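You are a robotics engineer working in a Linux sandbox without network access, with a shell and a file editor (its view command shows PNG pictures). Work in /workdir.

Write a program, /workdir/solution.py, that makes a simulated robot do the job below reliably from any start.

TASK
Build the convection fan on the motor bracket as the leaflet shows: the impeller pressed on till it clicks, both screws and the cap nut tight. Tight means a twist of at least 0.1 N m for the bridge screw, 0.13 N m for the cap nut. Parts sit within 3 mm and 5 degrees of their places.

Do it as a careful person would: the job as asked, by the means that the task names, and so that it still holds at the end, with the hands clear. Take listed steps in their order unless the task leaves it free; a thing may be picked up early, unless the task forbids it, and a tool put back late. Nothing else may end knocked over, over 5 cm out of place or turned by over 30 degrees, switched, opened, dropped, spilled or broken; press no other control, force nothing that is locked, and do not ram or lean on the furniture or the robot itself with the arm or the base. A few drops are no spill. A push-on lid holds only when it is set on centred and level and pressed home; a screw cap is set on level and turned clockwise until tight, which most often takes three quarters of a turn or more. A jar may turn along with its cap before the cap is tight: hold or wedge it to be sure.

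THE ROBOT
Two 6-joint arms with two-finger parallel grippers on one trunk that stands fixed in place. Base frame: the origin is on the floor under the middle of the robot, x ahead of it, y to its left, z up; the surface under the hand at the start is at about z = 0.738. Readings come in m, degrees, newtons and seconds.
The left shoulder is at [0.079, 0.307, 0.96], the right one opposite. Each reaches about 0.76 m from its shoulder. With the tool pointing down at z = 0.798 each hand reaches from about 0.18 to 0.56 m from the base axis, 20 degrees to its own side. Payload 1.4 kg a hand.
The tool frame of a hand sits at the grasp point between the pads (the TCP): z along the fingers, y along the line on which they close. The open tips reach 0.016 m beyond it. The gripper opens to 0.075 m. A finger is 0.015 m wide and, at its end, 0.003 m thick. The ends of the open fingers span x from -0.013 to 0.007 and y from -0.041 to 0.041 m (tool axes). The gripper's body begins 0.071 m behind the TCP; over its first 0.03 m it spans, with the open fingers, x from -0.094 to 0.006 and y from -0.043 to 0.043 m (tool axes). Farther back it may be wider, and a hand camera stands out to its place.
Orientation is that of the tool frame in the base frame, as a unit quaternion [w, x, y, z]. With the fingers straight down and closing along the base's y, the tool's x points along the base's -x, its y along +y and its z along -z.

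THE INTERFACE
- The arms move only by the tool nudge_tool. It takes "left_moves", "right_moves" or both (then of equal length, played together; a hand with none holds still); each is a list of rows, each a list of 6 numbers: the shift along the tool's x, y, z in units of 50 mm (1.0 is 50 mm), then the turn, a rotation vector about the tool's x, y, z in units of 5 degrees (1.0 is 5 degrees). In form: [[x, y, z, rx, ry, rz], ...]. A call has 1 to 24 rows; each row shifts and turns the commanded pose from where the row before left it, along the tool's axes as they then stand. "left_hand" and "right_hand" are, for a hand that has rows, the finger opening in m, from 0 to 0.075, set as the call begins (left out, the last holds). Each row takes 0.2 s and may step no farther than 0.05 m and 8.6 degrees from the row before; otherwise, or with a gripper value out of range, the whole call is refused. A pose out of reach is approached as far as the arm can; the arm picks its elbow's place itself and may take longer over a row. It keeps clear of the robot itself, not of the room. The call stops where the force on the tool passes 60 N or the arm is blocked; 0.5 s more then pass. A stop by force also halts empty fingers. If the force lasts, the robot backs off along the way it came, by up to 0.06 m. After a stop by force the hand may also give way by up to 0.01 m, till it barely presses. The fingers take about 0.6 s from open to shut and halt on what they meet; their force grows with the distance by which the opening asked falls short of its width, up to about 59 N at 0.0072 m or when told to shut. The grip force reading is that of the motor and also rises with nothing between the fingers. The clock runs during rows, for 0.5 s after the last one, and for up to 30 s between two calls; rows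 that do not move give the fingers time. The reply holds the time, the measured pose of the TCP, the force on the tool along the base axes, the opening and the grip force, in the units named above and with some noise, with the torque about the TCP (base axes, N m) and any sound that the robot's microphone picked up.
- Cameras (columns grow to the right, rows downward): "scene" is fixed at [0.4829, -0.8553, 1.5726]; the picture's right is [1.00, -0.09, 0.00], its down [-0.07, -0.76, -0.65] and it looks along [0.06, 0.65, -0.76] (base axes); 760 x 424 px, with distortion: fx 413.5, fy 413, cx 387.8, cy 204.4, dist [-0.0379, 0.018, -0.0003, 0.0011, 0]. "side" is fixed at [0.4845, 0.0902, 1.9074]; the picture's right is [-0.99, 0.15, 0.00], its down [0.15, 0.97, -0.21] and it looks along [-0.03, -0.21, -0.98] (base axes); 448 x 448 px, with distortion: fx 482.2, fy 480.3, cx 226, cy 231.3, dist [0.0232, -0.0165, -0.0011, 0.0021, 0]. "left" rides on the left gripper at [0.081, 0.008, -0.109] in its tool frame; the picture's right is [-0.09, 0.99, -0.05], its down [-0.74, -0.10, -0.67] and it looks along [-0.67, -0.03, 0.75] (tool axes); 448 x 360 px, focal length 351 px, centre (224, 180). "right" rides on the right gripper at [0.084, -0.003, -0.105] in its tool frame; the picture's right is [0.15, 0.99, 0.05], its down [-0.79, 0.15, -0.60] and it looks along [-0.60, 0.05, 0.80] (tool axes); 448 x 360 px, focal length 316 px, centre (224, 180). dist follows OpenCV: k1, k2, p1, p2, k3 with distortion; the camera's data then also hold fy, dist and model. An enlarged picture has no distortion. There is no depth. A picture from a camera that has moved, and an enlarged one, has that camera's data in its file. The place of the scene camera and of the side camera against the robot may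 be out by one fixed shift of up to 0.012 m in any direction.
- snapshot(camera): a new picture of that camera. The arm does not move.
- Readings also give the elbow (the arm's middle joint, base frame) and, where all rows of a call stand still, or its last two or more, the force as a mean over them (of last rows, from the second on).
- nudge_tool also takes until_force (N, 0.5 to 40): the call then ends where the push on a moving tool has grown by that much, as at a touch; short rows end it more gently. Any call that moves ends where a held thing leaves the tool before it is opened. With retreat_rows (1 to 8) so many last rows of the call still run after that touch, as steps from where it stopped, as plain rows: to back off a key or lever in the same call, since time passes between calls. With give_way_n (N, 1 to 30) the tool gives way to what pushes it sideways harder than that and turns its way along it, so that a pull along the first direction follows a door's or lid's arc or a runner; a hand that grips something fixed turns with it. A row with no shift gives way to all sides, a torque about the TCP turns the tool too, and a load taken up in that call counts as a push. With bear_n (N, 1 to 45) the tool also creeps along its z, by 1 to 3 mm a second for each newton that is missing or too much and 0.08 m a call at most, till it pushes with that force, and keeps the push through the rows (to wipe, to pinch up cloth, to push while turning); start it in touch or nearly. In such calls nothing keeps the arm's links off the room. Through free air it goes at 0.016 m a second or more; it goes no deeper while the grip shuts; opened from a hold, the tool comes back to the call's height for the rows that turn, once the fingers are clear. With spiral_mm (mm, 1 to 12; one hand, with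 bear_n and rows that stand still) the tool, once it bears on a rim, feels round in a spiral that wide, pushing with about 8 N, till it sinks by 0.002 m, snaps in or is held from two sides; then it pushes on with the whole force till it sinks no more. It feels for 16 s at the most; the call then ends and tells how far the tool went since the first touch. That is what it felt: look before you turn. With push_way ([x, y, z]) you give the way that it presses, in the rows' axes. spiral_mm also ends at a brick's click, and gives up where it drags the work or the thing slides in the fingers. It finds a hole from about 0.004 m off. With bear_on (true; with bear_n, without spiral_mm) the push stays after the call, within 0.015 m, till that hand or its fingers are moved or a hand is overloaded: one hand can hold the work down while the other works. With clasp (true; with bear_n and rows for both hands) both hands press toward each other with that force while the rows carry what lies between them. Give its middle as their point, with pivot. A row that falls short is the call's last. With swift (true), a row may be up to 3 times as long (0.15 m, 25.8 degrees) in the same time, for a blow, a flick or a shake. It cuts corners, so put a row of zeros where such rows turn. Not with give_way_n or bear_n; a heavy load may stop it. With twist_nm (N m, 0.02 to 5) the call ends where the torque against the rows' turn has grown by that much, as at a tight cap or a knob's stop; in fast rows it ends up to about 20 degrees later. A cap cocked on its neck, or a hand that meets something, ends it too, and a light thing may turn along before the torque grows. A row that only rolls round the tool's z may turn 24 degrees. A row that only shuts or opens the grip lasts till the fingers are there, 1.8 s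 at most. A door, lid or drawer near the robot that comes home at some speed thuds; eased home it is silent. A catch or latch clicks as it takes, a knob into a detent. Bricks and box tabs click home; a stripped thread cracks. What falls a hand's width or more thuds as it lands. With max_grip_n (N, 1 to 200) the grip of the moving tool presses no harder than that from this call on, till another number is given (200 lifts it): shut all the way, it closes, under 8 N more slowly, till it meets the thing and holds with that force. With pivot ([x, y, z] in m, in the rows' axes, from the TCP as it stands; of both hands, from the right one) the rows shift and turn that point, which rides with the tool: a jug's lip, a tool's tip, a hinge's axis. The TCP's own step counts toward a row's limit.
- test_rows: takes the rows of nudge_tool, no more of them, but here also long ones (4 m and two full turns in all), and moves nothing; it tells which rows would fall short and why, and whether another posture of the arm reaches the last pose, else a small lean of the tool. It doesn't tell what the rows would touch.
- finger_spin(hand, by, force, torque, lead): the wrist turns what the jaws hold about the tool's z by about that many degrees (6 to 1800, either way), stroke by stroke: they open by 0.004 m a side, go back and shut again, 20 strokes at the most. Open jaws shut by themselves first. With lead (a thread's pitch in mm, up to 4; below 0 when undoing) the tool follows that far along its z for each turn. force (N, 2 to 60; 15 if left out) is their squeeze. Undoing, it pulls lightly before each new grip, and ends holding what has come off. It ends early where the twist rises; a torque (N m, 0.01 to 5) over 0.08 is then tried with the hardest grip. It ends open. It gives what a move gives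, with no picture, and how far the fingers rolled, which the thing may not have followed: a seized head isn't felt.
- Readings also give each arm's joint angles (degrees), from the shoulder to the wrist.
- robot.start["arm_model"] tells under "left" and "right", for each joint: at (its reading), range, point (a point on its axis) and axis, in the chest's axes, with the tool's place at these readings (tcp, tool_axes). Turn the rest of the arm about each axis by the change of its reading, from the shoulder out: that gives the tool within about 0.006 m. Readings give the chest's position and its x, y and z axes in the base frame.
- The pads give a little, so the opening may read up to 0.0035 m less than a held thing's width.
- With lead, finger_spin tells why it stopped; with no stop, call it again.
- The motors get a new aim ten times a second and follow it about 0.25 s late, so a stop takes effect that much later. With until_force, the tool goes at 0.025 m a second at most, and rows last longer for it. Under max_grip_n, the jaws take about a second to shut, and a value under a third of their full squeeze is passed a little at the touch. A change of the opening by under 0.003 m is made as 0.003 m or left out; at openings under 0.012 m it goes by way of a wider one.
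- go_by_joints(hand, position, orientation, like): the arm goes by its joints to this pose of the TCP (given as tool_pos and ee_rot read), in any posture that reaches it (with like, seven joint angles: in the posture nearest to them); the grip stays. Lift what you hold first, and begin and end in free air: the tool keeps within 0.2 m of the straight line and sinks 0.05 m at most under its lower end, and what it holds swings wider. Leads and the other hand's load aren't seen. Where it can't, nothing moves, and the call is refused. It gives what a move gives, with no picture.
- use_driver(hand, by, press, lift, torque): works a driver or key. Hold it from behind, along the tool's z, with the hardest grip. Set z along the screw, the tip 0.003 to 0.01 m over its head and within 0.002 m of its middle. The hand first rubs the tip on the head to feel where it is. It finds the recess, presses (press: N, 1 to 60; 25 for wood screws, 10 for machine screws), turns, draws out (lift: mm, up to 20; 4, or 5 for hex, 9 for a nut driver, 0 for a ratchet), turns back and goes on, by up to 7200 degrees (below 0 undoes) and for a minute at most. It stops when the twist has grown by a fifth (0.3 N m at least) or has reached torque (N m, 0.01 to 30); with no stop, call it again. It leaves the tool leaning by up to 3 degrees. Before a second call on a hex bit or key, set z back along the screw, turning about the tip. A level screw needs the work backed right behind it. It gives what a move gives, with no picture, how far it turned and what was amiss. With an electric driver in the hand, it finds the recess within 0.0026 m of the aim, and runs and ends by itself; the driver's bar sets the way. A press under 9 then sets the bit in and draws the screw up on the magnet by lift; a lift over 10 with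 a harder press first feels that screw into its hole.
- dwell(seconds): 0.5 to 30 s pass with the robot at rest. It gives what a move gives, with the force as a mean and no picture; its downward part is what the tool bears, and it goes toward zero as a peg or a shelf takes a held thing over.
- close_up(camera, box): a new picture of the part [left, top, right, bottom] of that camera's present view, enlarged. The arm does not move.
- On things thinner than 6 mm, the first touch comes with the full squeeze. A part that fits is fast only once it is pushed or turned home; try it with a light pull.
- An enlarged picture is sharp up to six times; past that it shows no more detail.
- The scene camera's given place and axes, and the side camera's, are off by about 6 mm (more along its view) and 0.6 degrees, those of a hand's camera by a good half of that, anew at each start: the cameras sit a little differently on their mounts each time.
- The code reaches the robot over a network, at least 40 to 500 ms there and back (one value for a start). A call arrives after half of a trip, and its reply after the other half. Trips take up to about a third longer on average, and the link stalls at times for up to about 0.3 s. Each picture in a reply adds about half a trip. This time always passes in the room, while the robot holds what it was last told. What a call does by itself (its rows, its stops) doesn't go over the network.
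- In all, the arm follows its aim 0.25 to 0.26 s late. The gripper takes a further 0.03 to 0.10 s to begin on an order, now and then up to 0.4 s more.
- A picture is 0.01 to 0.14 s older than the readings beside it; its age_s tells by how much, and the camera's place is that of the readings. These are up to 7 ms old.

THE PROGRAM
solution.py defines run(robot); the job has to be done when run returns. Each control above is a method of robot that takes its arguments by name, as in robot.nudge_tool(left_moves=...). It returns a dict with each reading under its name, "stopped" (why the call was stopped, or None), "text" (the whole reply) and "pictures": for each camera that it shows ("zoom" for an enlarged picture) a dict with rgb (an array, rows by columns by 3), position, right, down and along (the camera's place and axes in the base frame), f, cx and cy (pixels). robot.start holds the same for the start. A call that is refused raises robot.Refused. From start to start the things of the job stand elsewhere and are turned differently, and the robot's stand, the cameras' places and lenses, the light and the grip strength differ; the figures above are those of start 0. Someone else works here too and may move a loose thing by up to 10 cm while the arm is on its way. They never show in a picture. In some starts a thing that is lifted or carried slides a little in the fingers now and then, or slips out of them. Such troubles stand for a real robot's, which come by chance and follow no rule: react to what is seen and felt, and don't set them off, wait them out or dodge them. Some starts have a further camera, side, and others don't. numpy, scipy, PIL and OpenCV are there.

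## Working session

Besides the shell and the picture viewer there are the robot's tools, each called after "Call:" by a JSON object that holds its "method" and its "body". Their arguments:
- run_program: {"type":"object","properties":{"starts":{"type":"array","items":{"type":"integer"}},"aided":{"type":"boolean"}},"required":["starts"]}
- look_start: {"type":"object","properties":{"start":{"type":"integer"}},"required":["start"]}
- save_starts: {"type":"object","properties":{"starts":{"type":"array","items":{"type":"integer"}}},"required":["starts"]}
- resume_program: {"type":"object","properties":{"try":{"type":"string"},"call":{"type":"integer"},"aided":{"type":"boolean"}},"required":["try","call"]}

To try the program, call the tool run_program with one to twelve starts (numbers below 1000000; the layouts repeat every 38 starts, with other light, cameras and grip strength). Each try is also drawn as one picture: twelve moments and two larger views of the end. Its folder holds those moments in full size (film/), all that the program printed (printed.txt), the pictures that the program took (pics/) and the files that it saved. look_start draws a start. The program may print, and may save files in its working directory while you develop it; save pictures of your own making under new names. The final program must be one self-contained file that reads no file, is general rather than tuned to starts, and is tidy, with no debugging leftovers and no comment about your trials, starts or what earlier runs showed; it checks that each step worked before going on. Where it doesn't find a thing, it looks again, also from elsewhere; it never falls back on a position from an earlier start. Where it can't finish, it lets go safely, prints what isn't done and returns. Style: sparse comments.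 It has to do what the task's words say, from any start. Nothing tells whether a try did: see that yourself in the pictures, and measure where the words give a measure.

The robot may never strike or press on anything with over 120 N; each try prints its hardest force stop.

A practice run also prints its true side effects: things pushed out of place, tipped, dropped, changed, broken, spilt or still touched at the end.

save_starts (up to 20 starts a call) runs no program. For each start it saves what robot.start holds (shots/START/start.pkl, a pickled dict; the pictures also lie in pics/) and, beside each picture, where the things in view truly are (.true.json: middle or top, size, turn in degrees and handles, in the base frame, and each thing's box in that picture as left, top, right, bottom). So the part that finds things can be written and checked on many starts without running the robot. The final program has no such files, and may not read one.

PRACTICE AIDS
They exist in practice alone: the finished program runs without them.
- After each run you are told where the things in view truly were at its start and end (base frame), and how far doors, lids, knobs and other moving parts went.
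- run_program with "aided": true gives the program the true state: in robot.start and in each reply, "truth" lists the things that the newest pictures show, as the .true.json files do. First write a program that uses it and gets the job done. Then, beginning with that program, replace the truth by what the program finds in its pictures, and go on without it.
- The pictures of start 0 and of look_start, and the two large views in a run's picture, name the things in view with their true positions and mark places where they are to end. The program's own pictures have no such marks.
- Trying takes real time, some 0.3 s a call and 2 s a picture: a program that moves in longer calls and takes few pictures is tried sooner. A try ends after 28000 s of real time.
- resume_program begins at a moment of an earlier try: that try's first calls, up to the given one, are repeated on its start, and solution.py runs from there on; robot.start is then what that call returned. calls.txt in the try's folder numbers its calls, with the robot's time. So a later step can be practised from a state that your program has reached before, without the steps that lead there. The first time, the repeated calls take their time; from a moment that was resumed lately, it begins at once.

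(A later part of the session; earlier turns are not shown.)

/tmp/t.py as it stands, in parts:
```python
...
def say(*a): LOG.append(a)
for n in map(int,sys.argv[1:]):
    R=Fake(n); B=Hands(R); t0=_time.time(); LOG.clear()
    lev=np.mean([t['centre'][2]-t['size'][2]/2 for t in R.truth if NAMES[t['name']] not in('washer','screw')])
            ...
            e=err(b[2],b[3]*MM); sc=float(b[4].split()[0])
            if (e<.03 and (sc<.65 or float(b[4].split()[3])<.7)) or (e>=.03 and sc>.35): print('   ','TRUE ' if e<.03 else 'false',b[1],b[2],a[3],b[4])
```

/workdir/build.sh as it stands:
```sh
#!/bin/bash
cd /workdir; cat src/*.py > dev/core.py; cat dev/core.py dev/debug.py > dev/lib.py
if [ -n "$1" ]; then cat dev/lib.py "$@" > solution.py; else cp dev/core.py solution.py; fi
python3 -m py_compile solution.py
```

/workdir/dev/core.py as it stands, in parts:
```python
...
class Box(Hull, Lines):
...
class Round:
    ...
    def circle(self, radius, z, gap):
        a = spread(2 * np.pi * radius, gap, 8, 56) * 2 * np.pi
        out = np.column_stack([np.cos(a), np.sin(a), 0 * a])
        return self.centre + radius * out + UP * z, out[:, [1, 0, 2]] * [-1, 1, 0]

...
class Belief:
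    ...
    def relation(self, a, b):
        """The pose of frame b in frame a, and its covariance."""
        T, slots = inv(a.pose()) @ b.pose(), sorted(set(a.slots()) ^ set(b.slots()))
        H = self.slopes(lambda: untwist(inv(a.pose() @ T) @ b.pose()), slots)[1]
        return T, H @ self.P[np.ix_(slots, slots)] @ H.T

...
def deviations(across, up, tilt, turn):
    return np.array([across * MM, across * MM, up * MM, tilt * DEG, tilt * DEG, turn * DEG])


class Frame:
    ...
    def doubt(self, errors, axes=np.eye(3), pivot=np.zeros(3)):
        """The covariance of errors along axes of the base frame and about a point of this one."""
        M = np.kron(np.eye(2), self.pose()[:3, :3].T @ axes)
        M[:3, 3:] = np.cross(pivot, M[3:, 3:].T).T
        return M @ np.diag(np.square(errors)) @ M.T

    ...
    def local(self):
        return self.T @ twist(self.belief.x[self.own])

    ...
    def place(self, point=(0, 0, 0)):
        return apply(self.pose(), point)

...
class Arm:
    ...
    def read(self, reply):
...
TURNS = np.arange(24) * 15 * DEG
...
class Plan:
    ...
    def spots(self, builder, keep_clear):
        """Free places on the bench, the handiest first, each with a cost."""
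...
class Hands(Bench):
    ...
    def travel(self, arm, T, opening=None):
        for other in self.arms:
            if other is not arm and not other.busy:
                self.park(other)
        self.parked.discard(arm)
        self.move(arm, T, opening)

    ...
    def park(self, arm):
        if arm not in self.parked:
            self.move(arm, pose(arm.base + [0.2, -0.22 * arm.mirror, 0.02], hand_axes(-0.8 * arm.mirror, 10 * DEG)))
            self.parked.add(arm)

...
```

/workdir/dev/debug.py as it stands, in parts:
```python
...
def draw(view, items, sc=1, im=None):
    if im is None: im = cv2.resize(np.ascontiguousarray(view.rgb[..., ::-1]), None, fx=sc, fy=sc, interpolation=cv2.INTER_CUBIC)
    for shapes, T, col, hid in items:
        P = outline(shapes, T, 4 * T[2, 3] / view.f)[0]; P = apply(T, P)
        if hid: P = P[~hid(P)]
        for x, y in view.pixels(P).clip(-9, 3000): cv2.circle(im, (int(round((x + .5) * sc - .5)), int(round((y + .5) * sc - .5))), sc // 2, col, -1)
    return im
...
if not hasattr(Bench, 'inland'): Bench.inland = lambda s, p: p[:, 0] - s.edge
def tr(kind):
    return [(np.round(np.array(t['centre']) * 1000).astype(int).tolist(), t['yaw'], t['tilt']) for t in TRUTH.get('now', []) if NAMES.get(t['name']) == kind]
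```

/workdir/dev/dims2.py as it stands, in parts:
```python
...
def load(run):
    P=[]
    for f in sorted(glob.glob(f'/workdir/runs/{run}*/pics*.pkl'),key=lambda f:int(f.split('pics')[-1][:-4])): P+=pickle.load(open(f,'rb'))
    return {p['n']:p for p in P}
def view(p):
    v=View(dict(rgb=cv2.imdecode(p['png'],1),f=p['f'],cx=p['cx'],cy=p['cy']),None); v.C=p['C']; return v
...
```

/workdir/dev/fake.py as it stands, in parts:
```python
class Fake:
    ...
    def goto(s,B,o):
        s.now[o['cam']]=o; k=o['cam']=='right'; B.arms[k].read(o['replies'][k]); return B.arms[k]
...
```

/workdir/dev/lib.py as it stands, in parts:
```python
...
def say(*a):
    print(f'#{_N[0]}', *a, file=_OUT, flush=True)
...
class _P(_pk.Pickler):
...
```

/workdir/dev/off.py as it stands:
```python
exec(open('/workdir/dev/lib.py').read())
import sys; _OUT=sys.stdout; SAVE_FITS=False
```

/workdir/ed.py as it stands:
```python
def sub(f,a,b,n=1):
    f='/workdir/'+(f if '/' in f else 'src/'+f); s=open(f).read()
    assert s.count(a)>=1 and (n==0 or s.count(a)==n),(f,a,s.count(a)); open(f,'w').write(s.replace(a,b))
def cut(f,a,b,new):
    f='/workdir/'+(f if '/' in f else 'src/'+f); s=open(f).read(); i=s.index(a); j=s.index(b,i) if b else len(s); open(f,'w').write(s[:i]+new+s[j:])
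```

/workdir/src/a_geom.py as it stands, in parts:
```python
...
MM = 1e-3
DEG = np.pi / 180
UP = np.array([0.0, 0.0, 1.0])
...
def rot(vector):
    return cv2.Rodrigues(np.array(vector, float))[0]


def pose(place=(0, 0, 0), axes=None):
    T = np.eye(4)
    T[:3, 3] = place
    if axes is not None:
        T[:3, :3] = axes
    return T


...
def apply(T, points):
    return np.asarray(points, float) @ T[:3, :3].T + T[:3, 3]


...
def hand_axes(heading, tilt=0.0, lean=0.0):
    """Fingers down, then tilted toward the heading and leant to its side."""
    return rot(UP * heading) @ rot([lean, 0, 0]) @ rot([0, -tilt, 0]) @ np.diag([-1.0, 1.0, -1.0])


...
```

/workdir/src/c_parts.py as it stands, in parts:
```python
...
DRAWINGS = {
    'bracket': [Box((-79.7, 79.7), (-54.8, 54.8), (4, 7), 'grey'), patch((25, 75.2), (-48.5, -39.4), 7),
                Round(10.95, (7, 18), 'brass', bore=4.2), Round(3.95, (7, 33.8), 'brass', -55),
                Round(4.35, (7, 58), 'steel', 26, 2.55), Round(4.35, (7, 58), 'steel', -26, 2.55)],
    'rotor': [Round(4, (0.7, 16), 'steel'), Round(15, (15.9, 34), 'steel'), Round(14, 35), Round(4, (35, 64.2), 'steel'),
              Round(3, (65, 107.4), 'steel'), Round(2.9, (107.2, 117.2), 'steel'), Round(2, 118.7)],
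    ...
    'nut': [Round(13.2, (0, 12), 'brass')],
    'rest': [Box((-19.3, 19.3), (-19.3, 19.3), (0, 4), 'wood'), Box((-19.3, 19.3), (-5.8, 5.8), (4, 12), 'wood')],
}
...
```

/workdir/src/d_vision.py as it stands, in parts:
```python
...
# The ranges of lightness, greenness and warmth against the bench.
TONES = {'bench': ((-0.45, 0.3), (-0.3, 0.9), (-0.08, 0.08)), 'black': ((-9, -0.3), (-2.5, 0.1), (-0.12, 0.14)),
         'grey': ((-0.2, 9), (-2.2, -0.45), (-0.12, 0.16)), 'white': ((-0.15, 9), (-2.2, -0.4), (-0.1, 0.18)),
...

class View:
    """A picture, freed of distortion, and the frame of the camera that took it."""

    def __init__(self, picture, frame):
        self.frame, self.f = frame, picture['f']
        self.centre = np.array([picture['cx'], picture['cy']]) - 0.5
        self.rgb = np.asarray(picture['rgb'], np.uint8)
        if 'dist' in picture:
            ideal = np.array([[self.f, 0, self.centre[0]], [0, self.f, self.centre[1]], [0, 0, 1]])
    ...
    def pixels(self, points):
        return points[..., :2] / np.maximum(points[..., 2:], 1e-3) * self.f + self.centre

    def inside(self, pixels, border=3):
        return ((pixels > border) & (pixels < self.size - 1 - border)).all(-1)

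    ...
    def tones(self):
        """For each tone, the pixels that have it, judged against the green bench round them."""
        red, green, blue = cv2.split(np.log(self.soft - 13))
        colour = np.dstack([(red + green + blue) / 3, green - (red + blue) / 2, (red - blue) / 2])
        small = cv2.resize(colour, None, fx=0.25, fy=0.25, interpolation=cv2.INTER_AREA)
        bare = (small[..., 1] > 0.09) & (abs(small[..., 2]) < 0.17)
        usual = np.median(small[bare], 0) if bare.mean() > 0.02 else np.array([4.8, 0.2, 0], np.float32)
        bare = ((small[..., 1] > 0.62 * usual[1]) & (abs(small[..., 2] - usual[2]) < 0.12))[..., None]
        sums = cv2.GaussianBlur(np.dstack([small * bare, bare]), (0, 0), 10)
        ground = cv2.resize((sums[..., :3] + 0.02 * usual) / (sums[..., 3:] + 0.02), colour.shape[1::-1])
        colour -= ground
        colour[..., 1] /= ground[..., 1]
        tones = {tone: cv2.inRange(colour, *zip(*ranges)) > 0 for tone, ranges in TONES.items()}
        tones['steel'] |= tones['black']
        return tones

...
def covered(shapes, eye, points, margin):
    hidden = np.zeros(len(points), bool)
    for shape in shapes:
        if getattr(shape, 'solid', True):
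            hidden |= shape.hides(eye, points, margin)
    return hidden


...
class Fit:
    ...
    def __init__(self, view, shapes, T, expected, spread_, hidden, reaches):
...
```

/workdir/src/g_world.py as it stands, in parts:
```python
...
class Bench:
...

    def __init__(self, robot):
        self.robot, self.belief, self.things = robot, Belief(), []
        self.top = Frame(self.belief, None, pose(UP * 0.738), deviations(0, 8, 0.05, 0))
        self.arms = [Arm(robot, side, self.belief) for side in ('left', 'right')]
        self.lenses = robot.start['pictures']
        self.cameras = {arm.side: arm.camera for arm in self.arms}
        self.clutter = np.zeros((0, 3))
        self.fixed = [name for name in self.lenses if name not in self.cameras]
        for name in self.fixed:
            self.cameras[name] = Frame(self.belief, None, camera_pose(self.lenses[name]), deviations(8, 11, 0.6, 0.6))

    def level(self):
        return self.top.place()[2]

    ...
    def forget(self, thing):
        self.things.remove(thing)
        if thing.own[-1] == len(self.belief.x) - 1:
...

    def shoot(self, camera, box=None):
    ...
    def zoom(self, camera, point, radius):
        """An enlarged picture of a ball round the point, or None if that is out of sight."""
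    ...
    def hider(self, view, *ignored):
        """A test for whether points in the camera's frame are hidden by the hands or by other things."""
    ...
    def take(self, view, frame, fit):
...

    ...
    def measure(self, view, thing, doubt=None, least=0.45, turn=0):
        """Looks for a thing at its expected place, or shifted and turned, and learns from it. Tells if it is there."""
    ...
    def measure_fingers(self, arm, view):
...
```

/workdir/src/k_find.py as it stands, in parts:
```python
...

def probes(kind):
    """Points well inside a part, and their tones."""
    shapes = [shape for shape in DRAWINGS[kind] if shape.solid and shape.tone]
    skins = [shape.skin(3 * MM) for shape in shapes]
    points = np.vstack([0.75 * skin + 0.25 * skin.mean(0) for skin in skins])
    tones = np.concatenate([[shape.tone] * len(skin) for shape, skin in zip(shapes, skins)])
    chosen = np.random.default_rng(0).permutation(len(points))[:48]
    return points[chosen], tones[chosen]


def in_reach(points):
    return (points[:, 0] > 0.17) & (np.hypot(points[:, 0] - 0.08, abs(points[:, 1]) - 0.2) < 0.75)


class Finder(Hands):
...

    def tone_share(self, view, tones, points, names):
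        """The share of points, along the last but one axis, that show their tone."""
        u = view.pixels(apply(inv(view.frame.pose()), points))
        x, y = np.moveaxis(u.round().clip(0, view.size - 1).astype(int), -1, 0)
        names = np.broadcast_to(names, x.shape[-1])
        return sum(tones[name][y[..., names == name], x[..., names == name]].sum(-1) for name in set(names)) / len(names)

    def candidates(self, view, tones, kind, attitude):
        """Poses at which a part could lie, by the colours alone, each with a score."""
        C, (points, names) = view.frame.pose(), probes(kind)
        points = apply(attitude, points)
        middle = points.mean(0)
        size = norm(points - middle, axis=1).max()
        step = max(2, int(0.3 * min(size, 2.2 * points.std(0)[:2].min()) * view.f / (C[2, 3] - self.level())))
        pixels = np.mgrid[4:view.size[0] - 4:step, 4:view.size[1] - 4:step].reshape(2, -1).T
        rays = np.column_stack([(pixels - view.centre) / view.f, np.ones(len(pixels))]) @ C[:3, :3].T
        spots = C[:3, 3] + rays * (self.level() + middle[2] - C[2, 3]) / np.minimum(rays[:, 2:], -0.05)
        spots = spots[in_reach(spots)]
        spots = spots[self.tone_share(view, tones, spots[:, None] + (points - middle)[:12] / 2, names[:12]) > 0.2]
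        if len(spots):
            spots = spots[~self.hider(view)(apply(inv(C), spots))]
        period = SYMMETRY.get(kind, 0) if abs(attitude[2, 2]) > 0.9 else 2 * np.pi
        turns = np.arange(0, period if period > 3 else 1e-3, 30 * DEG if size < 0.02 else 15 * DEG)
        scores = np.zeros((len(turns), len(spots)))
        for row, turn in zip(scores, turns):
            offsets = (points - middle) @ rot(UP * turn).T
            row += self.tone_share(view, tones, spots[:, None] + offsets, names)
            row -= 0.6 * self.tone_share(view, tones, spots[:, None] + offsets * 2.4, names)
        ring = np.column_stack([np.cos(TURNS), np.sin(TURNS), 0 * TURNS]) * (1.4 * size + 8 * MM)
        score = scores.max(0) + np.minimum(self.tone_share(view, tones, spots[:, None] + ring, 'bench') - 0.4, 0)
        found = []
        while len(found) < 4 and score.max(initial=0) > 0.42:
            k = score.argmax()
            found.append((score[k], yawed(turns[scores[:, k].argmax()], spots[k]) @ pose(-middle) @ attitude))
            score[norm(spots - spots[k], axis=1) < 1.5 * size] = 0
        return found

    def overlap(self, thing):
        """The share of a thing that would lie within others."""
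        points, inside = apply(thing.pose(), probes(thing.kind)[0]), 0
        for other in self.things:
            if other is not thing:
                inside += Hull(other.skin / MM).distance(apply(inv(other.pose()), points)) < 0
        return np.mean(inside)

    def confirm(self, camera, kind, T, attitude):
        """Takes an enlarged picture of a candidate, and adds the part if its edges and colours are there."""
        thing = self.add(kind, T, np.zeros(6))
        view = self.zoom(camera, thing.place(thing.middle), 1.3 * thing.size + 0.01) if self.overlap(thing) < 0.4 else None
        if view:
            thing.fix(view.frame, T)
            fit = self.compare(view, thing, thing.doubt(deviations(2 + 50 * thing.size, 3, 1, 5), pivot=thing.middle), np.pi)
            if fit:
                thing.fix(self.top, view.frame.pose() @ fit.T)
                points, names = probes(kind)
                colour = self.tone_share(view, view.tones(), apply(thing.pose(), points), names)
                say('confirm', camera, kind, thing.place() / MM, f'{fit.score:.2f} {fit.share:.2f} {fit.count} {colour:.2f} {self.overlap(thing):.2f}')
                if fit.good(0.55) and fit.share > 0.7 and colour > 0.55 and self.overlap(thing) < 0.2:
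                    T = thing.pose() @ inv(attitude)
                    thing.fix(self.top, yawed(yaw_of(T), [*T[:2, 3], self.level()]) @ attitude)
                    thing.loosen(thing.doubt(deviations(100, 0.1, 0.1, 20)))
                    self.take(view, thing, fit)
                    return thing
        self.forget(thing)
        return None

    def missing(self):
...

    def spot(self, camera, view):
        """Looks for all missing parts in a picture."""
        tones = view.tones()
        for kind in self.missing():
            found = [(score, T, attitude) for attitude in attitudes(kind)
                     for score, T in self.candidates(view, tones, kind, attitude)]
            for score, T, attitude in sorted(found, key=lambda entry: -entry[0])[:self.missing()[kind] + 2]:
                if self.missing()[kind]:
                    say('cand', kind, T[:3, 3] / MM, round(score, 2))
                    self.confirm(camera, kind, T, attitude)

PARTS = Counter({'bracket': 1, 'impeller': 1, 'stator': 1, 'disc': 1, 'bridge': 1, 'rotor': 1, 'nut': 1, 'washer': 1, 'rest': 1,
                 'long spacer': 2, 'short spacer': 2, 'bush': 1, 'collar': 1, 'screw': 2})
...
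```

```bash
cd /workdir && sed -i 's/B=Hands(R)/B=Finder(R)/' /tmp/t.py; export OMP_NUM_THREADS=1 OPENBLAS_NUM_THREADS=1; python3 /tmp/t.py 0 2 4 5 > /tmp/a 2>&1 & python3 /tmp/t.py 6 7 9 12 > /tmp/b 2>&1; wait; cat /tmp/a /tmp/b
```

```text
0 after scene {'stator': 1, 'rest': 1, 'screw': 1} 72 21
0 end {'rest': 1, 'screw': 1} 155 41 level -3.7640939721378386 []
    TRUE  scene stator 0.64 0.73 1.00 520 0.54 0.00
    false scene rest 0.73 0.37 1.00 180 0.96 0.00
    TRUE  scene rest 0.69 0.73 0.68 134 0.69 0.04
    TRUE  scene bush 0.69 0.89 1.00 59 0.56 0.00
    false scene screw 0.82 0.48 0.87 41 0.90 0.08
    TRUE  scene screw 0.81 0.58 1.00 43 1.00 0.00
    TRUE  scene stator 0.65 0.73 1.00 518 0.50 0.00
    false scene rest 0.72 0.36 1.00 180 0.96 0.00
    false scene collar 0.7 0.37 1.00 57 0.96 0.00
    false scene screw 0.82 0.44 0.81 44 1.00 0.25
    false scene screw 0.8 0.38 1.00 61 0.98 0.00
    false scene bridge 0.72 0.38 1.00 200 0.94 0.00
    false scene screw 0.77 0.41 0.79 53 0.52 0.23
    false scene rest 0.69 0.45 1.00 169 0.81 0.00
    false scene rest 0.65 0.36 1.00 149 1.00 0.00
    false scene screw 0.52 0.38 1.00 52 0.98 0.00
    false scene rest 0.52 0.36 1.00 262 0.83 0.00
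    false scene screw 0.75 0.37 1.00 78 0.65 0.00
    TRUE  left stator 0.63 0.63 1.00 460 0.38 0.00
    TRUE  left stator 0.54 0.57 0.88 456 0.38 0.00
    TRUE  left screw 0.76 0.42 0.84 160 0.98 0.44
    false left screw 0.74 0.42 1.00 109 0.98 0.00
    TRUE  left stator 0.8 0.60 1.00 433 0.46 0.00
    TRUE  left rest 0.74 0.54 0.79 210 0.71 0.00
    TRUE  left screw 0.82 0.38 1.00 161 1.00 0.00
    false left screw 0.78 0.37 1.00 151 0.60 0.00
    TRUE  left stator 0.82 0.65 1.00 444 0.52 0.00
    TRUE  left rest 0.59 0.20 0.63 170 0.58 0.00
    TRUE  left stator 0.75 0.62 1.00 461 0.27 0.00
    TRUE  left screw 0.79 0.36 1.00 163 1.00 0.00
    TRUE  right stator 0.61 0.60 1.00 490 0.65 0.00
    TRUE  right rest 0.74 0.42 0.79 210 0.77 0.06
    TRUE  right screw 0.82 0.38 1.00 138 1.00 0.00
    TRUE  right rest 0.78 0.47 0.83 216 0.65 0.06
    false right screw 0.74 0.40 0.51 35 0.98 0.77
2 after scene {'stator': 1, 'bridge': 1, 'long spacer': 1, 'short spacer': 1, 'bush': 1, 'screw': 1} 101 30
2 end {'stator': 1, 'long spacer': 1} 165 45 level -3.6495342734126357 [('screw', 140)]
    TRUE  scene stator 0.57 0.59 0.81 438 0.31 0.00
    false scene rest 0.71 0.38 0.99 235 1.00 0.00
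    false scene rest 0.7 0.42 0.89 189 0.85 0.00
    false scene rest 0.7 0.47 0.96 186 1.00 0.00
    TRUE  scene stator 0.61 0.58 0.81 438 0.33 0.00
    false scene rest 0.73 0.46 1.00 191 1.00 0.00
    false scene rest 0.72 0.38 0.95 220 0.79 0.00
    false scene screw 0.85 0.37 1.00 64 0.92 0.00
    false scene screw 0.84 0.41 1.00 74 0.92 0.00
    TRUE  scene impeller 0.5 0.10 1.00 657 0.77 0.00
    TRUE  scene rest 0.68 0.37 0.89 189 0.69 0.06
    TRUE  scene long spacer 0.44 0.39 1.00 102 0.25 0.00
    false scene screw 0.8 0.41 0.77 70 0.83 0.00
    TRUE  scene stator 0.5 0.56 0.81 440 0.38 0.00
    false scene rest 0.75 0.42 0.90 190 0.83 0.00
    TRUE  scene screw 0.79 0.45 0.29 13 0.98 0.33
    false scene screw 0.78 0.43 1.00 75 0.94 0.00
    false scene screw 0.74 0.38 1.00 61 0.90 0.00
    TRUE  scene rest 0.63 0.62 0.93 223 0.56 0.06
    TRUE  scene long spacer 0.47 0.34 1.00 102 0.48 0.00
    TRUE  left stator 0.59 0.64 1.00 488 0.46 0.00
    TRUE  left screw 0.76 0.37 1.00 114 0.94 0.00
    TRUE  left stator 0.54 0.61 0.95 431 0.33 0.00
    TRUE  left bridge 0.88 0.63 1.00 227 0.92 0.00
    TRUE  left long spacer 0.62 0.53 0.92 77 1.00 0.35
    TRUE  left long spacer 0.56 0.69 0.38 40 0.50 0.00
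    TRUE  left bush 0.85 0.56 0.95 96 1.00 0.00
    TRUE  left screw 0.82 0.35 1.00 113 0.96 0.00
    TRUE  left stator 0.81 0.61 1.00 494 0.29 0.00
    false left screw 0.79 0.38 1.00 135 0.85 0.00
    TRUE  left stator 0.8 0.64 1.00 478 0.33 0.00
    TRUE  left stator 0.49 0.58 1.00 487 0.29 0.00
    TRUE  left long spacer 0.53 0.46 1.00 85 1.00 0.15
    TRUE  left screw 0.82 0.34 0.93 111 0.81 0.21
    false right screw 0.69 0.49 0.34 75 1.00 0.71
    TRUE  right stator 0.71 0.70 0.95 465 0.40 0.00
    false right screw 0.81 0.63 1.00 144 0.85 0.00
    TRUE  right stator 0.75 0.73 1.00 495 0.40 0.00
    TRUE  right stator 0.79 0.76 0.94 454 0.44 0.00
    TRUE  right stator 0.6 0.75 1.00 487 0.48 0.00
    false right stator 0.56 0.37 0.58 287 0.46 0.00
4 after scene {'stator': 1} 42 12
4 end {'stator': 1} 66 20 level -1.4652192354918103 [('screw', 14), ('screw', 15)]
    TRUE  scene bracket 0.78 0.32 1.00 350 0.83 0.00
    TRUE  scene rest 0.57 0.69 0.85 222 0.42 0.06
    TRUE  scene collar 0.84 0.96 1.00 79 0.56 0.00
    false scene rest 0.66 0.36 0.55 153 1.00 0.00
    TRUE  scene rest 0.6 0.57 0.87 221 0.60 0.06
    false left stator 0.43 0.37 0.46 216 0.35 0.00
    TRUE  left stator 0.56 0.45 0.61 335 0.83 0.00
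    TRUE  right stator 0.53 0.69 0.64 315 0.46 0.00
5 after scene {'stator': 1, 'rest': 1, 'short spacer': 1, 'bush': 1} 61 17
5 end {'stator': 1, 'rest': 1} 115 30 level -2.8507499887526766 []
    TRUE  scene stator 0.5 0.36 0.72 374 0.33 0.00
    TRUE  scene disc 0.9 0.61 1.00 481 0.96 0.00
    false scene rest 0.6 0.40 1.00 202 0.90 0.00
    TRUE  scene long spacer 0.52 0.45 1.00 114 0.33 0.00
    false scene screw 0.75 0.40 1.00 96 0.81 0.00
    TRUE  scene rotor 0.73 0.63 1.00 291 0.90 0.00
    false scene rest 0.66 0.40 1.00 223 1.00 0.00
    false scene rest 0.63 0.47 1.00 221 1.00 0.00
    false scene screw 0.8 0.39 0.89 92 1.00 0.35
    TRUE  scene screw 0.79 0.62 1.00 93 1.00 0.00
    TRUE  scene stator 0.44 0.23 0.59 310 0.17 0.00
    TRUE  scene rest 0.72 0.44 0.79 226 0.79 0.06
    false scene rest 0.68 0.40 1.00 222 1.00 0.00
    false scene screw 0.82 0.39 0.88 91 1.00 0.38
    TRUE  scene screw 0.79 0.62 0.98 91 1.00 0.42
    false scene rest 0.67 0.42 1.00 221 0.85 0.00
    false scene rest 0.52 0.46 1.00 221 1.00 0.00
    false scene rest 0.5 0.38 1.00 245 1.00 0.00
    TRUE  scene screw 0.73 0.61 1.00 93 1.00 0.00
    TRUE  left stator 0.82 0.65 0.94 470 0.42 0.00
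    false left rest 0.78 0.49 1.00 220 1.00 0.00
    false left rest 0.65 0.61 0.50 136 1.00 0.00
    TRUE  right rest 0.56 0.35 0.97 213 0.60 0.15
    false right rest 0.67 0.39 1.00 219 1.00 0.00
    false right rest 0.65 0.44 1.00 246 0.94 0.00
    false right rest 0.6 0.36 0.77 190 0.81 0.00
    false right rest 0.68 0.37 1.00 271 1.00 0.00
    false right rest 0.62 0.39 1.00 222 0.71 0.00
    TRUE  right rest 0.68 0.37 0.89 240 0.69 0.06
6 after scene {'stator': 1} 62 17
6 end {} 83 22 level -1.7551631825053482 []
    TRUE  scene stator 0.6 0.72 1.00 586 0.42 0.00
    false scene bridge 0.75 0.41 1.00 206 0.88 0.00
    false scene rest 0.7 0.41 1.00 247 0.96 0.00
    TRUE  scene screw 0.88 0.63 1.00 86 1.00 0.00
    false scene screw 0.81 0.51 0.80 56 1.00 0.60
    TRUE  scene stator 0.56 0.69 1.00 586 0.42 0.00
    TRUE  scene rest 0.73 0.57 0.86 212 0.56 0.06
    TRUE  left stator 0.71 0.65 1.00 496 0.27 0.00
    TRUE  left stator 0.59 0.75 1.00 421 0.29 0.00
    false left stator 0.56 0.43 0.92 460 0.46 0.00
    TRUE  right stator 0.73 0.63 0.89 425 0.46 0.00
    TRUE  right stator 0.73 0.64 1.00 488 0.56 0.00
7 after scene {'bracket': 1, 'impeller': 1, 'stator': 1, 'rotor': 1, 'nut': 1, 'washer': 1, 'bush': 1, 'collar': 1, 'screw': 1} 75 23
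7 end {'stator': 1} 161 39 level -3.4063127674154314 [('screw', 15)]
    TRUE  scene stator 0.67 0.61 0.67 354 0.31 0.00
    TRUE  scene bridge 0.6 0.77 1.00 226 0.65 0.00
    false scene nut 0.58 0.45 1.00 96 0.94 0.00
    TRUE  scene rest 0.8 0.60 0.74 182 0.79 0.00
    TRUE  scene long spacer 0.69 0.71 1.00 110 0.65 0.00
    false scene screw 0.8 0.45 0.68 52 0.83 0.00
    TRUE  scene stator 0.7 0.59 0.76 410 0.31 0.00
    false scene nut 0.56 0.43 1.00 96 0.92 0.00
    false scene screw 0.81 0.50 0.40 31 0.54 0.00
    TRUE  scene stator 0.6 0.59 0.76 406 0.31 0.00
    TRUE  scene stator 0.57 0.60 0.76 406 0.31 0.00
    false scene nut 0.61 0.40 1.00 96 0.92 0.00
    false scene bush 0.52 0.38 1.00 79 0.83 0.00
    false scene screw 0.82 0.51 0.46 36 0.69 0.00
    false scene screw 0.7 0.42 0.67 51 0.83 0.00
    false left stator 0.57 0.43 0.43 201 0.17 0.00
    false left rotor 0.59 0.40 0.89 177 0.56 0.00
    TRUE  left rotor 0.54 0.48 1.00 238 0.85 0.00
    false left collar 0.65 0.41 1.00 81 0.94 0.00
    TRUE  left stator 0.6 0.81 0.78 364 0.33 0.00
    TRUE  left collar 0.96 0.91 1.00 120 0.25 0.00
    false left stator 0.56 0.55 0.47 238 0.60 0.00
    TRUE  right stator 0.68 0.62 1.00 477 0.38 0.00
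    TRUE  right stator 0.53 0.23 0.72 368 0.31 0.00
    TRUE  right stator 0.67 0.68 1.00 475 0.31 0.00
    TRUE  right stator 0.69 0.71 1.00 423 0.33 0.00
    false right stator 0.6 0.55 0.36 176 0.19 0.00
9 after scene {'stator': 1, 'rotor': 1, 'screw': 1} 60 21
9 end {} 95 26 level -2.1165428654634777 [('screw', 14), ('screw', 331)]
    TRUE  scene bush 0.75 0.93 1.00 80 0.65 0.00
    false scene screw 0.79 0.48 0.67 58 1.00 0.65
    false scene screw 0.77 0.36 0.48 44 0.50 0.44
    false scene rest 0.74 0.40 1.00 261 0.98 0.00
    false scene rest 0.67 0.36 1.00 262 0.98 0.00
    false scene screw 0.86 0.45 0.44 41 0.25 0.65
    TRUE  scene rest 0.75 0.72 0.96 239 0.60 0.02
    false scene screw 0.7 0.42 0.87 83 0.62 0.06
    false scene screw 0.88 0.46 0.44 42 0.23 0.73
    false scene screw 0.72 0.38 0.85 60 0.65 0.33
    false scene screw 0.71 0.40 0.75 56 0.98 0.52
    TRUE  left stator 0.71 0.77 1.00 450 0.58 0.00
    false left screw 0.79 0.38 1.00 117 0.88 0.00
    false left screw 0.69 0.38 1.00 102 1.00 0.00
    false left screw 0.74 0.62 0.75 76 0.90 0.00
    TRUE  left rotor 0.55 0.88 0.94 154 0.65 0.00
12 after scene {'stator': 1, 'rotor': 1, 'rest': 1, 'screw': 1} 66 18
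12 end {'stator': 1, 'rest': 1} 152 38 level -2.6268714215477162 []
    TRUE  scene stator 0.48 0.61 1.00 598 0.31 0.00
    false scene bridge 0.85 0.36 1.00 238 0.92 0.00
    TRUE  scene rest 0.55 0.53 0.84 181 0.62 0.00
    false scene screw 0.86 0.36 0.74 78 0.42 0.02
    false scene screw 0.81 0.38 0.92 92 0.56 0.00
    TRUE  scene rest 0.58 0.51 0.85 203 0.58 0.00
    TRUE  scene rest 0.57 0.28 0.91 198 0.40 0.04
    false scene screw 0.86 0.41 0.74 78 0.50 0.15
    false scene screw 0.82 0.38 0.92 92 0.58 0.00
    false scene screw 0.78 0.39 0.79 82 0.73 0.17
    TRUE  scene rest 0.61 0.53 0.87 229 0.46 0.02
    TRUE  scene rest 0.45 0.38 0.84 221 0.58 0.00
    false scene screw 0.86 0.41 0.74 78 0.46 0.15
    false scene screw 0.82 0.38 0.92 94 0.62 0.00
    false left rotor 0.57 0.45 0.81 166 0.58 0.00
    false left rest 0.58 0.44 0.52 133 0.00 0.00
    TRUE  left stator 0.45 0.79 0.80 388 0.35 0.00
    TRUE  left rest 0.67 0.54 0.94 244 0.54 0.06
    false left rest 0.61 0.41 1.00 259 0.23 0.00
    false left screw 0.82 0.36 1.00 131 0.60 0.00
    TRUE  left screw 0.81 0.63 1.00 134 0.94 0.00
    TRUE  left stator 0.64 0.67 1.00 498 0.46 0.00
    false left stator 0.5 0.42 0.25 118 0.31 0.02
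    false left rest 0.57 0.37 1.00 271 0.10 0.00
    false left stator 0.67 0.43 0.92 447 0.71 0.00
    false left rotor 0.76 0.36 1.00 166 0.92 0.00
    TRUE  left rest 0.63 0.50 0.96 260 0.46 0.15
    false left rest 0.55 0.44 1.00 268 0.60 0.00
    TRUE  left stator 0.62 0.75 1.00 435 0.27 0.00
    TRUE  left rest 0.71 0.50 0.93 242 0.62 0.08
    false left rest 0.62 0.39 0.96 257 1.00 0.00
    TRUE  right stator 0.65 0.50 0.79 386 0.52 0.00
    TRUE  right rest 0.69 0.39 0.90 240 0.77 0.06
    false right rest 0.68 0.42 0.82 166 0.15 0.00
    TRUE  right stator 0.78 0.60 0.87 404 0.35 0.00
    TRUE  right rotor 0.71 0.59 1.00 179 0.58 0.00
    TRUE  right stator 0.72 0.69 0.96 501 0.35 0.00
    TRUE  right rest 0.76 0.24 0.96 256 0.62 0.04
    TRUE  right stator 0.8 0.61 1.00 525 0.29 0.00
    false right stator 0.66 0.43 0.66 320 0.62 0.00
    false right rest 0.79 0.36 1.00 255 0.69 0.00
    TRUE  right rest 0.65 0.36 0.87 233 0.58 0.00
    TRUE  right rest 0.68 0.29 0.89 238 0.65 0.06
```

```bash
cd /workdir && python3 - <<'E'
from ed import *
cut('k_find.py',"def probes(kind):","def in_reach","""def probes(kind, eye):
    \"\"\"Some points of a part that show their tone to an eye in the part's frame, and those tones.\"\"\"
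    shapes, points, tones = DRAWINGS[kind], [], []
    for shape in shapes:
        if shape.solid and shape.tone:
            skin = shape.skin(2 * MM)
            inner = skin - np.clip(0.25 * (skin - skin.mean(0)), -3 * MM, 3 * MM)
            keep = ~covered(shapes, eye, skin, -0.03 * MM)
            for hole in shapes:
                if isinstance(hole, Round) and not hole.solid and hole.radius > 8 * MM:
                    keep &= norm(skin - hole.centre - UP * hole.high, axis=1) > hole.radius
            points += list(inner[keep])
            tones += [shape.tone] * keep.sum()
    chosen = np.random.default_rng(0).permutation(len(points))[:48]
    return np.array(points)[chosen], np.array(tones)[chosen]


""")
sub('k_find.py',"C, (points, names) = view.frame.pose(), probes(kind)","C, (points, names) = view.frame.pose(), probes(kind, attitude[2, :3])")
sub('k_find.py',"points, inside = apply(thing.pose(), probes(thing.kind)[0]), 0","points, inside = apply(thing.pose(), 0.75 * thing.skin + 0.25 * thing.middle), 0")
sub('k_find.py',"points, names = probes(kind)\n","points, names = probes(kind, inv(fit.T)[:3, 3])\n")
sub('k_find.py',"hole.radius > 8 * MM:","hole.radius > 8 * MM and kind != 'rotor':")
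sub('k_find.py'," 'rest': 1,","")
sub('k_find.py',"""{self.overlap(thing):.2f}')""","""{self.overlap(thing):.2f}'); DBG(view, thing, fit)""")
sub('dev/debug.py',"def tr(kind):","def DBG(*a): pass\ndef tr(kind):")
s=open('/tmp/t.py').read()
s=s.replace("for n in map","IM=[]\ndef DBG(v,t,f):\n    im=draw(v,[(t.shapes,f.T,(0,0,255),None)],2); u=v.pixels(apply(f.T,t.middle))*2; r=int(v.f*2*(t.size*1.6+.004)/f.T[2,3]); LOG[-1]+=(cv2.resize(cv2.getRectSubPix(im,(2*r,2*r),tuple(u)),(160,160),interpolation=cv2.INTER_AREA),)\nfor n in map")
s=s.replace("print('   ','TRUE ' if e<.03 else 'false',b[1],b[2],a[3],b[4])","cv2.putText(b[5],f'{n} {b[1]} {b[2]}',(2,12),0,.4,(0,255,255) if e<.03 else (255,0,255)); cv2.putText(b[5],b[4].replace('0.','.'),(2,155),0,.4,(255,255,255)); IM.append(b[5])").replace("e>=.03 and sc>.35","e>=.03 and sc>.46").replace("sc<.65 or float(b[4].split()[3])<.7","sc<.6 or float(b[4].split()[3])<.6")
s+="IM=IM[:36]; IM+=[IM[0]*0]*(-len(IM)%12); cv2.imwrite(f'/tmp/m{sys.argv[1]}.png',np.vstack([np.hstack(IM[k:k+12]) for k in range(0,len(IM),12)]))\n"
open('dev/det.py','w').write(s)
E
cat > det.sh <<'E'
cd /workdir; ./build.sh; export OMP_NUM_THREADS=1 OPENBLAS_NUM_THREADS=1; python3 dev/det.py 0 2 4 5 > /tmp/a 2>&1 & python3 dev/det.py 6 7 9 12 > /tmp/b 2>&1; wait; cat /tmp/a /tmp/b
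python3 -c "
import cv2,numpy as np; cv2.imwrite('pics/m.png',np.vstack([cv2.imread('/tmp/m0.png'),cv2.imread('/tmp/m6.png')]))"
E
bash det.sh
```

```text
0 after scene {'screw': 1} 49 14
0 end {'screw': 1} 80 21 level -4.214888377964132 []
2 after scene {'stator': 1, 'bridge': 1, 'short spacer': 1, 'bush': 1, 'screw': 1} 83 26
2 end {} 135 39 level -4.075185561730144 [('screw', 18)]
4 after scene {'stator': 1, 'bridge': 1} 33 10
4 end {'stator': 1, 'bridge': 1} 80 25 level -1.7411214439525535 [('screw', 14), ('screw', 14)]
5 after scene {'stator': 1, 'bridge': 1, 'bush': 1} 52 13
5 end {} 77 18 level -2.7500414723793387 []
6 after scene {'bridge': 1} 44 11
6 end {} 61 14 level -3.5214860864853925 []
7 after scene {'bracket': 1, 'impeller': 1, 'stator': 1, 'rotor': 1, 'nut': 1, 'washer': 1, 'bush': 1, 'collar': 1} 98 29
7 end {'stator': 1} 193 50 level -3.735048906017946 [('screw', 14), ('screw', 14)]
9 after scene {'stator': 1, 'screw': 1} 50 19
9 end {'screw': 1} 87 29 level -2.124749221128708 [('screw', 13)]
12 after scene {'stator': 1, 'bridge': 1, 'rotor': 1, 'screw': 1} 61 19
12 end {'stator': 1, 'bridge': 1} 117 36 level -2.750640464731613 []
```

View /workdir/pics/m.png

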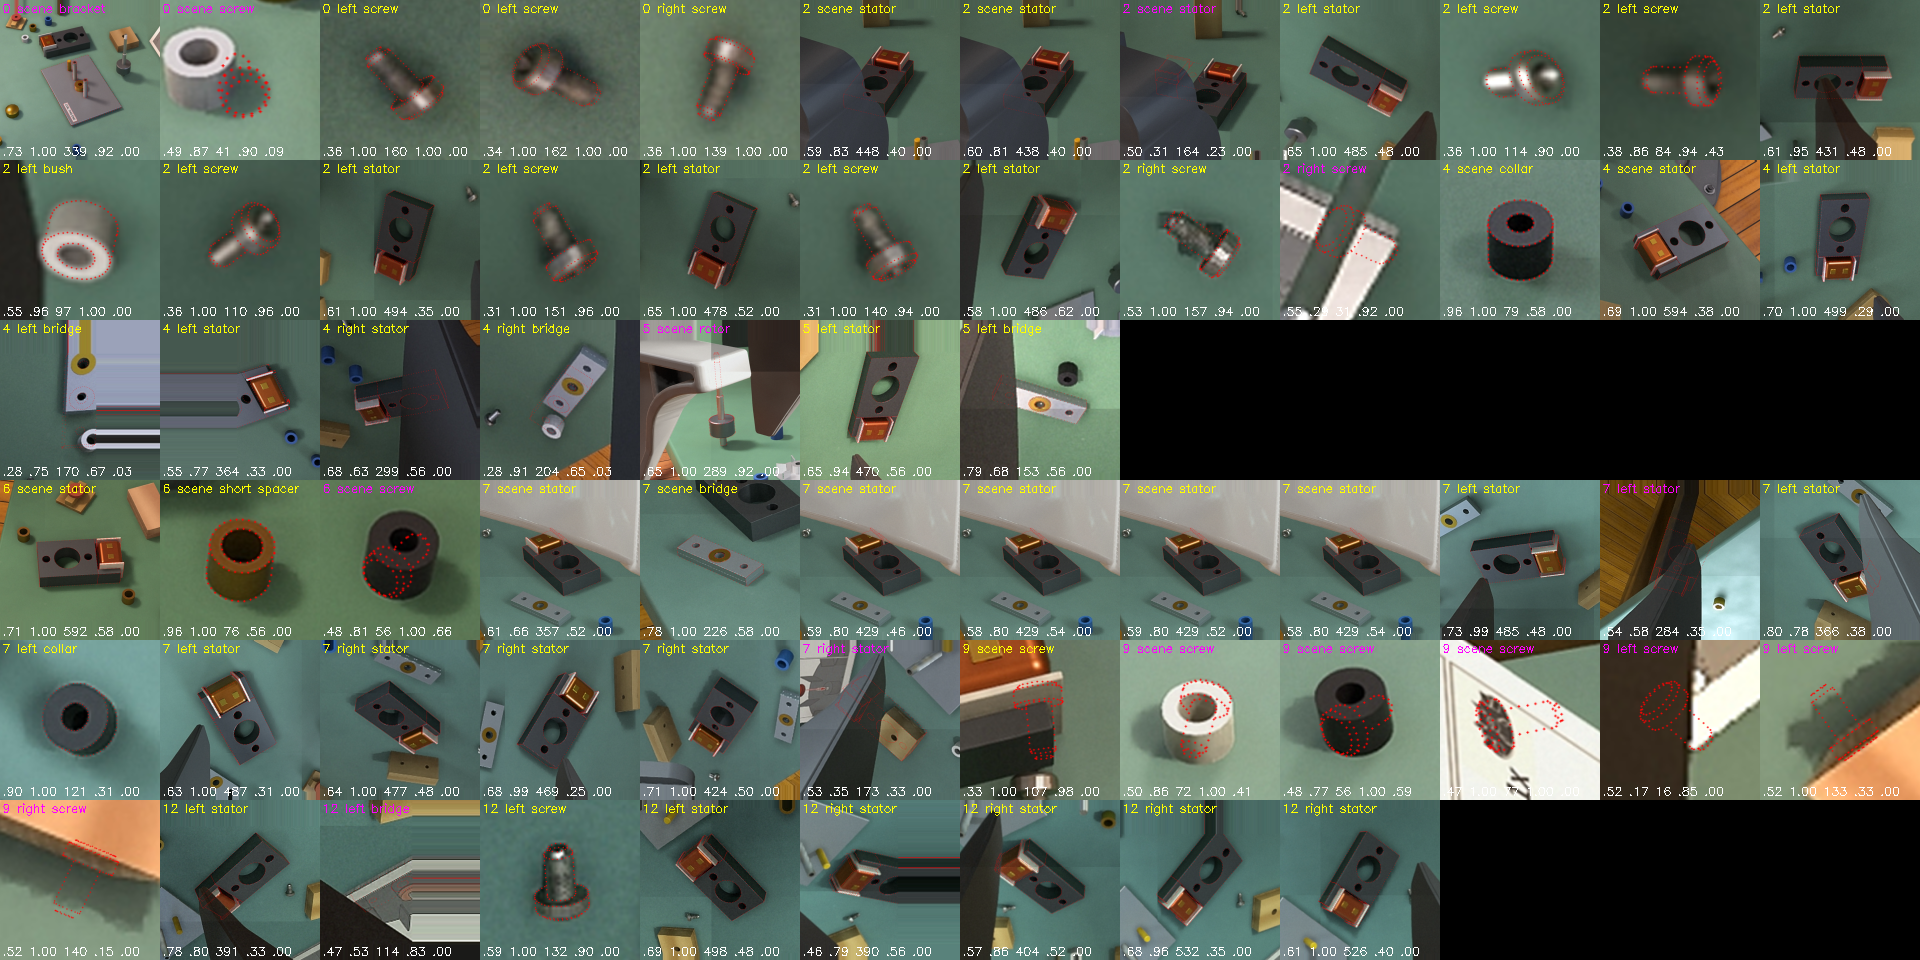

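```bash
cd /workdir && python3 - <<'E'
from ed import *
cut('d_vision.py',"TONES = {","class View","""TONES = {'bench': ((-0.6, 0.3), (-0.35, 1.2), (-0.09, 0.09)), 'dark': ((-9, -0.5), (-2.5, 0.1), (-0.12, 0.14)),
         'black': ((-9, -0.1), (-2.5, -0.5), (-0.12, 0.14)), 'steel': ((-9, 9), (-2.2, -0.35), (-0.1, 0.2)),
         'grey': ((-0.3, 9), (-2.2, -0.4), (-0.12, 0.16)), 'white': ((-0.15, 9), (-2.2, -0.35), (-0.1, 0.18)),
         'blue': ((-9, 9), (-9, 9), (-9, -0.14)), 'brass': ((-9, 9), (-0.3, 9), (0.2, 9)),
         'copper': ((-9, 9), (-9, 0.6), (0.25, 9)), 'red': ((-0.7, 9), (-9, -1.3), (0.25, 9))}


""")
sub('d_vision.py',"""        tones['steel'] |= tones['black']
""","""        tones['steel'] |= tones['dark']
        tones['black'] |= tones['dark']
""")
sub('c_parts.py',"(0, 4), 'wood'), Box((-19.3, 19.3), (-5.8, 5.8), (4, 12), 'wood')]","(0, 4)), Box((-19.3, 19.3), (-5.8, 5.8), (4, 12))]")
sub('k_find.py',"spots[:, None] + (points - middle)[:12] / 2, names[:12]) > 0.2]","spots[:, None] + circle[::2] * 0.4 * size, names[:12]) > 0.2]")
sub('k_find.py',"""        spots = spots[in_reach(spots)]
""","""        spots, circle = spots[in_reach(spots)], np.column_stack([np.cos(TURNS), np.sin(TURNS), 0 * TURNS])
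""")
cut('k_find.py',"        ring = np.column_stack","        found = []","""        bare = self.tone_share(view, tones, spots[:, None] + circle * (1.4 * size + 6 * MM), 'bench')
        score = scores.max(0) + np.minimum(bare - 0.4, 0.3 * (bare - 0.4))
""")
sub('k_find.py',"""PARTS = Counter""","""    def visit(self, arm, inward, radius, tilt, roll, lean):
        heading = inward * arm.mirror * DEG
        axes = hand_axes(heading, tilt * DEG, lean * arm.mirror * DEG) @ rot(UP * roll * arm.mirror * DEG)
        self.travel(arm, pose(arm.base + rot(UP * heading) @ [radius, 0, 0.06], axes), 0.075)

    def shows(self, view, thing):
        points = apply(inv(view.frame.pose()) @ thing.pose(), thing.skin[::1 + len(thing.skin) // 60])
        return np.mean(view.inside(view.pixels(points), 8) & ~self.hider(view, thing)(points))

    def scan(self, camera, view):
        \"\"\"Gets its bearings from the large known things, checks fresh finds from this side, and looks for more.\"\"\"
        large = [thing for thing in self.things if thing.size > 0.025 and self.shows(view, thing) > 0.4]
        for thing in sorted(large, key=lambda thing: -thing.size):
            self.measure(view, thing, least=0.55)
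        if self.things and np.trace(self.belief.relation(view.frame, self.things[0])[1][:2, :2]) > 0.012 ** 2:
            return
        for thing in [thing for thing in self.fresh if self.fresh[thing] != camera and self.shows(view, thing) > 0.9]:
            close = self.zoom(camera, thing.place(thing.middle), 1.3 * thing.size + 0.01)
            if self.measure(close, thing, thing.doubt(deviations(1, 0, 0, 3), pivot=thing.middle), 0.5, np.pi):
                del self.fresh[thing]
            else:
                say('unconfirmed', thing.kind, camera)
                self.doubts[thing] += 1
                if self.doubts[thing] > 2:
                    del self.fresh[thing]
                    self.forget(thing)
        self.spot(camera, view)

    def survey(self):
        sights = []
        for arm in self.arms:
            self.park(arm)
        for camera, y in itertools.product(self.fixed, (-0.1, 0.2, -0.4)):
            view = self.zoom(camera, np.array([0.5, y, self.level()]), 0.2)
            if view:
                self.scan(camera, view)
                sights.append((view, None, None))
        for arm, stop in itertools.product(self.arms, LOOKOUTS):
            self.visit(arm, *stop)
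            view = self.shoot(arm.side)
            self.measure_fingers(arm, view)
            self.scan(arm.side, view)
            sights.append((view, arm, arm.q))
        return [(view, arm.pose(q) @ arm.camera.local() if arm else view.frame.pose()) for view, arm, q in sights]

LOOKOUTS = [(-35, 0.27, 8, 0, 0), (5, 0.27, 8, 0, 0), (45, 0.27, 8, 0, 0), (45, 0.42, 22, 100, 0), (5, 0.45, 25, 100, 0),
            (5, 0.45, 22, 100, 30), (45, 0.45, 22, 100, 30), (5, 0.45, 25, -100, 0), (-30, 0.42, 22, -100, 0)]
PARTS = Counter""")
sub('k_find.py',"""                    self.take(view, thing, fit)
""","""                    self.take(view, thing, fit)
                    self.fresh[thing] = camera if camera in self.fixed else None
""")
sub('k_find.py',"""    def tone_share(""","""    def __init__(self, robot):
        super().__init__(robot)
        self.fresh, self.doubts = {}, Counter()

    def tone_share(""")
s=open('dev/det.py').read()
i=s.index("    for cam in B.fixed[:1]"); j=s.index("    print(n,'end'")
s=s[:i]+"""    B.park=lambda a:0; B.visit=lambda a,*st:R.goto(B,R.stops[12*(a.side=='right')+[0,1,2,3,4,7,8,10,11][LOOKOUTS.index(st)]])
    for A in B.arms: A.read(R.O[0]['replies'][A.side=='right'])
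    S=B.survey(); B.robot=None; del B.park,B.visit
    for A in B.arms: A.robot=None
    for v,_ in S: v.maps={}
    _P(open(f'/tmp/sv{n}.pkl','wb')).dump((B,S,TP,lev))
    print(n,'fresh',[t.kind for t in B.fresh],[a[1:] for a in LOG if a[0]=='unconfirmed'])
"""+s[j:]
open('dev/det.py','w').write(s)
E
bash det.sh
```

```text
0 fresh [] []
0 end {} 70 13 level -3.572580360178712 []
2 fresh ['long spacer', 'long spacer', 'screw'] [('screw', 'side'), ('screw', 'left'), ('screw', 'left'), ('screw', 'left'), ('screw', 'left'), ('screw', 'left')]
2 end {} 129 34 level -3.6772334619884495 [('screw', 17)]
4 fresh ['collar', 'stator'] []
4 end {} 68 18 level -1.8702065069544638 [('screw', 15), ('screw', 15)]
5 fresh ['long spacer', 'short spacer', 'short spacer', 'screw', 'long spacer', 'screw'] []
5 end {} 91 18 level -2.307935746337808 []
6 fresh ['long spacer'] []
6 end {} 72 14 level -3.081127941255035 []
7 fresh ['long spacer', 'long spacer', 'rotor'] []
7 end {} 153 33 level -4.117556638786213 [('screw', 14)]
9 fresh [] [('screw', 'left'), ('screw', 'left'), ('screw', 'left')]
9 end {'screw': 1} 122 31 level -2.182780274678775 [('screw', 14)]
12 fresh [] []
12 end {} 106 23 level -2.7729448397554313 []
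```

```bash
cd /workdir && python3 - <<'E'
from ed import *
sub('k_find.py',"""        tones = view.tones()
        for kind in self.missing():""","""        known = np.zeros(view.rgb.shape[:2], np.uint8)
        for thing in self.things:
            for shape in filter(lambda shape: shape.solid, thing.shapes):
                pixels = view.pixels(apply(inv(view.frame.pose()) @ thing.pose(), shape.skin(5 * MM)))
                if view.inside(pixels, -20).any():
                    cv2.fillConvexPoly(known, cv2.convexHull(pixels.round().clip(-3000, 3000).astype(np.int32)), 1)
        known = cv2.dilate(known, None) > 0
        tones = {tone: mask | known if tone == 'bench' else mask & ~known for tone, mask in view.tones().items()}
        for kind in self.missing():""")
sub('k_find.py',"""def in_reach(""","""def carve(sights, level):
    \"\"\"For each cell of the space over the bench, how many pictures show the bare bench through it.\"\"\"
    votes = np.zeros((60, 400, 200), np.uint8)
    for view, C in sights:
        bare = cv2.erode(cv2.medianBlur(view.tones()['bench'].astype(np.uint8), 3), None)
        lens = np.array([[view.f, 0, view.centre[0]], [0, view.f, view.centre[1]], [0, 0, 1]]) @ inv(C)[:3]
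        for k, layer in enumerate(votes):
            plane = np.array([[CELL, 0, CORNER[0]], [0, CELL, CORNER[1]], [0, 0, level + k * CELL], [0, 0, 1]])
            layer += cv2.warpPerspective(bare, lens @ plane, layer.shape[::-1], flags=cv2.WARP_INVERSE_MAP)
    return votes


def in_reach(""")
sub('k_find.py',"def probes(","CELL, CORNER = 4 * MM, np.array([0.16, -0.8])\n\n\ndef probes(")
E
./build.sh; cat > /tmp/t.py <<'E'
exec(open('/workdir/dev/off.py').read())
def ld(n):
    class U(_pk.Unpickler):
        def persistent_load(s, p): return globals()[p[2:]] if p[0] == 'c' else DRAWINGS[p[2:]]
    return U(open(f'/tmp/sv{n}.pkl','rb')).load()
rows=[]
for n in (0,2,4,5,6,7,9,12):
    B,S,TP,lev=ld(n); V=carve(S,B.level()); ims=[]
    for thr in (1,2):
        occ=V<thr; free=cv2.morphologyEx((~occ[0]).astype(np.uint8),cv2.MORPH_OPEN,np.ones((5,5)))
        k,lab,st,_=cv2.connectedComponentsWithStats(free); top=np.zeros_like(free); cv2.fillConvexPoly(top,cv2.convexHull(cv2.findNonZero((lab==1+st[1:,4].argmax()).astype(np.uint8))),1)
        cur=occ[0]&(cv2.erode(top,None,iterations=2)>0); H=cur*1.
        for k in range(1,60):
            cur=occ[k]&(cv2.dilate(cur.astype(np.uint8),None)>0); H[cur]=k+1
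        im=cv2.applyColorMap((np.sqrt(H/60)*255).astype(np.uint8),cv2.COLORMAP_TURBO); im[(top==0)&(H==0)]=90
        for t in B.things:
            p=((apply(t.pose(),t.skin)[:,:2]-CORNER)/CELL).round().astype(np.int32); cv2.polylines(im,[cv2.convexHull(p)],True,(255,255,255))
        ims.append(im[::-1])
    rows.append(np.vstack(ims))
cv2.imwrite('pics/m.png',cv2.resize(np.hstack(rows),None,fx=1.2,fy=1.2,interpolation=cv2.INTER_NEAREST))
E
time python3 /tmp/t.py
```

```text
real	0m4.166s
user	0m4.243s
sys	0m0.179s
```

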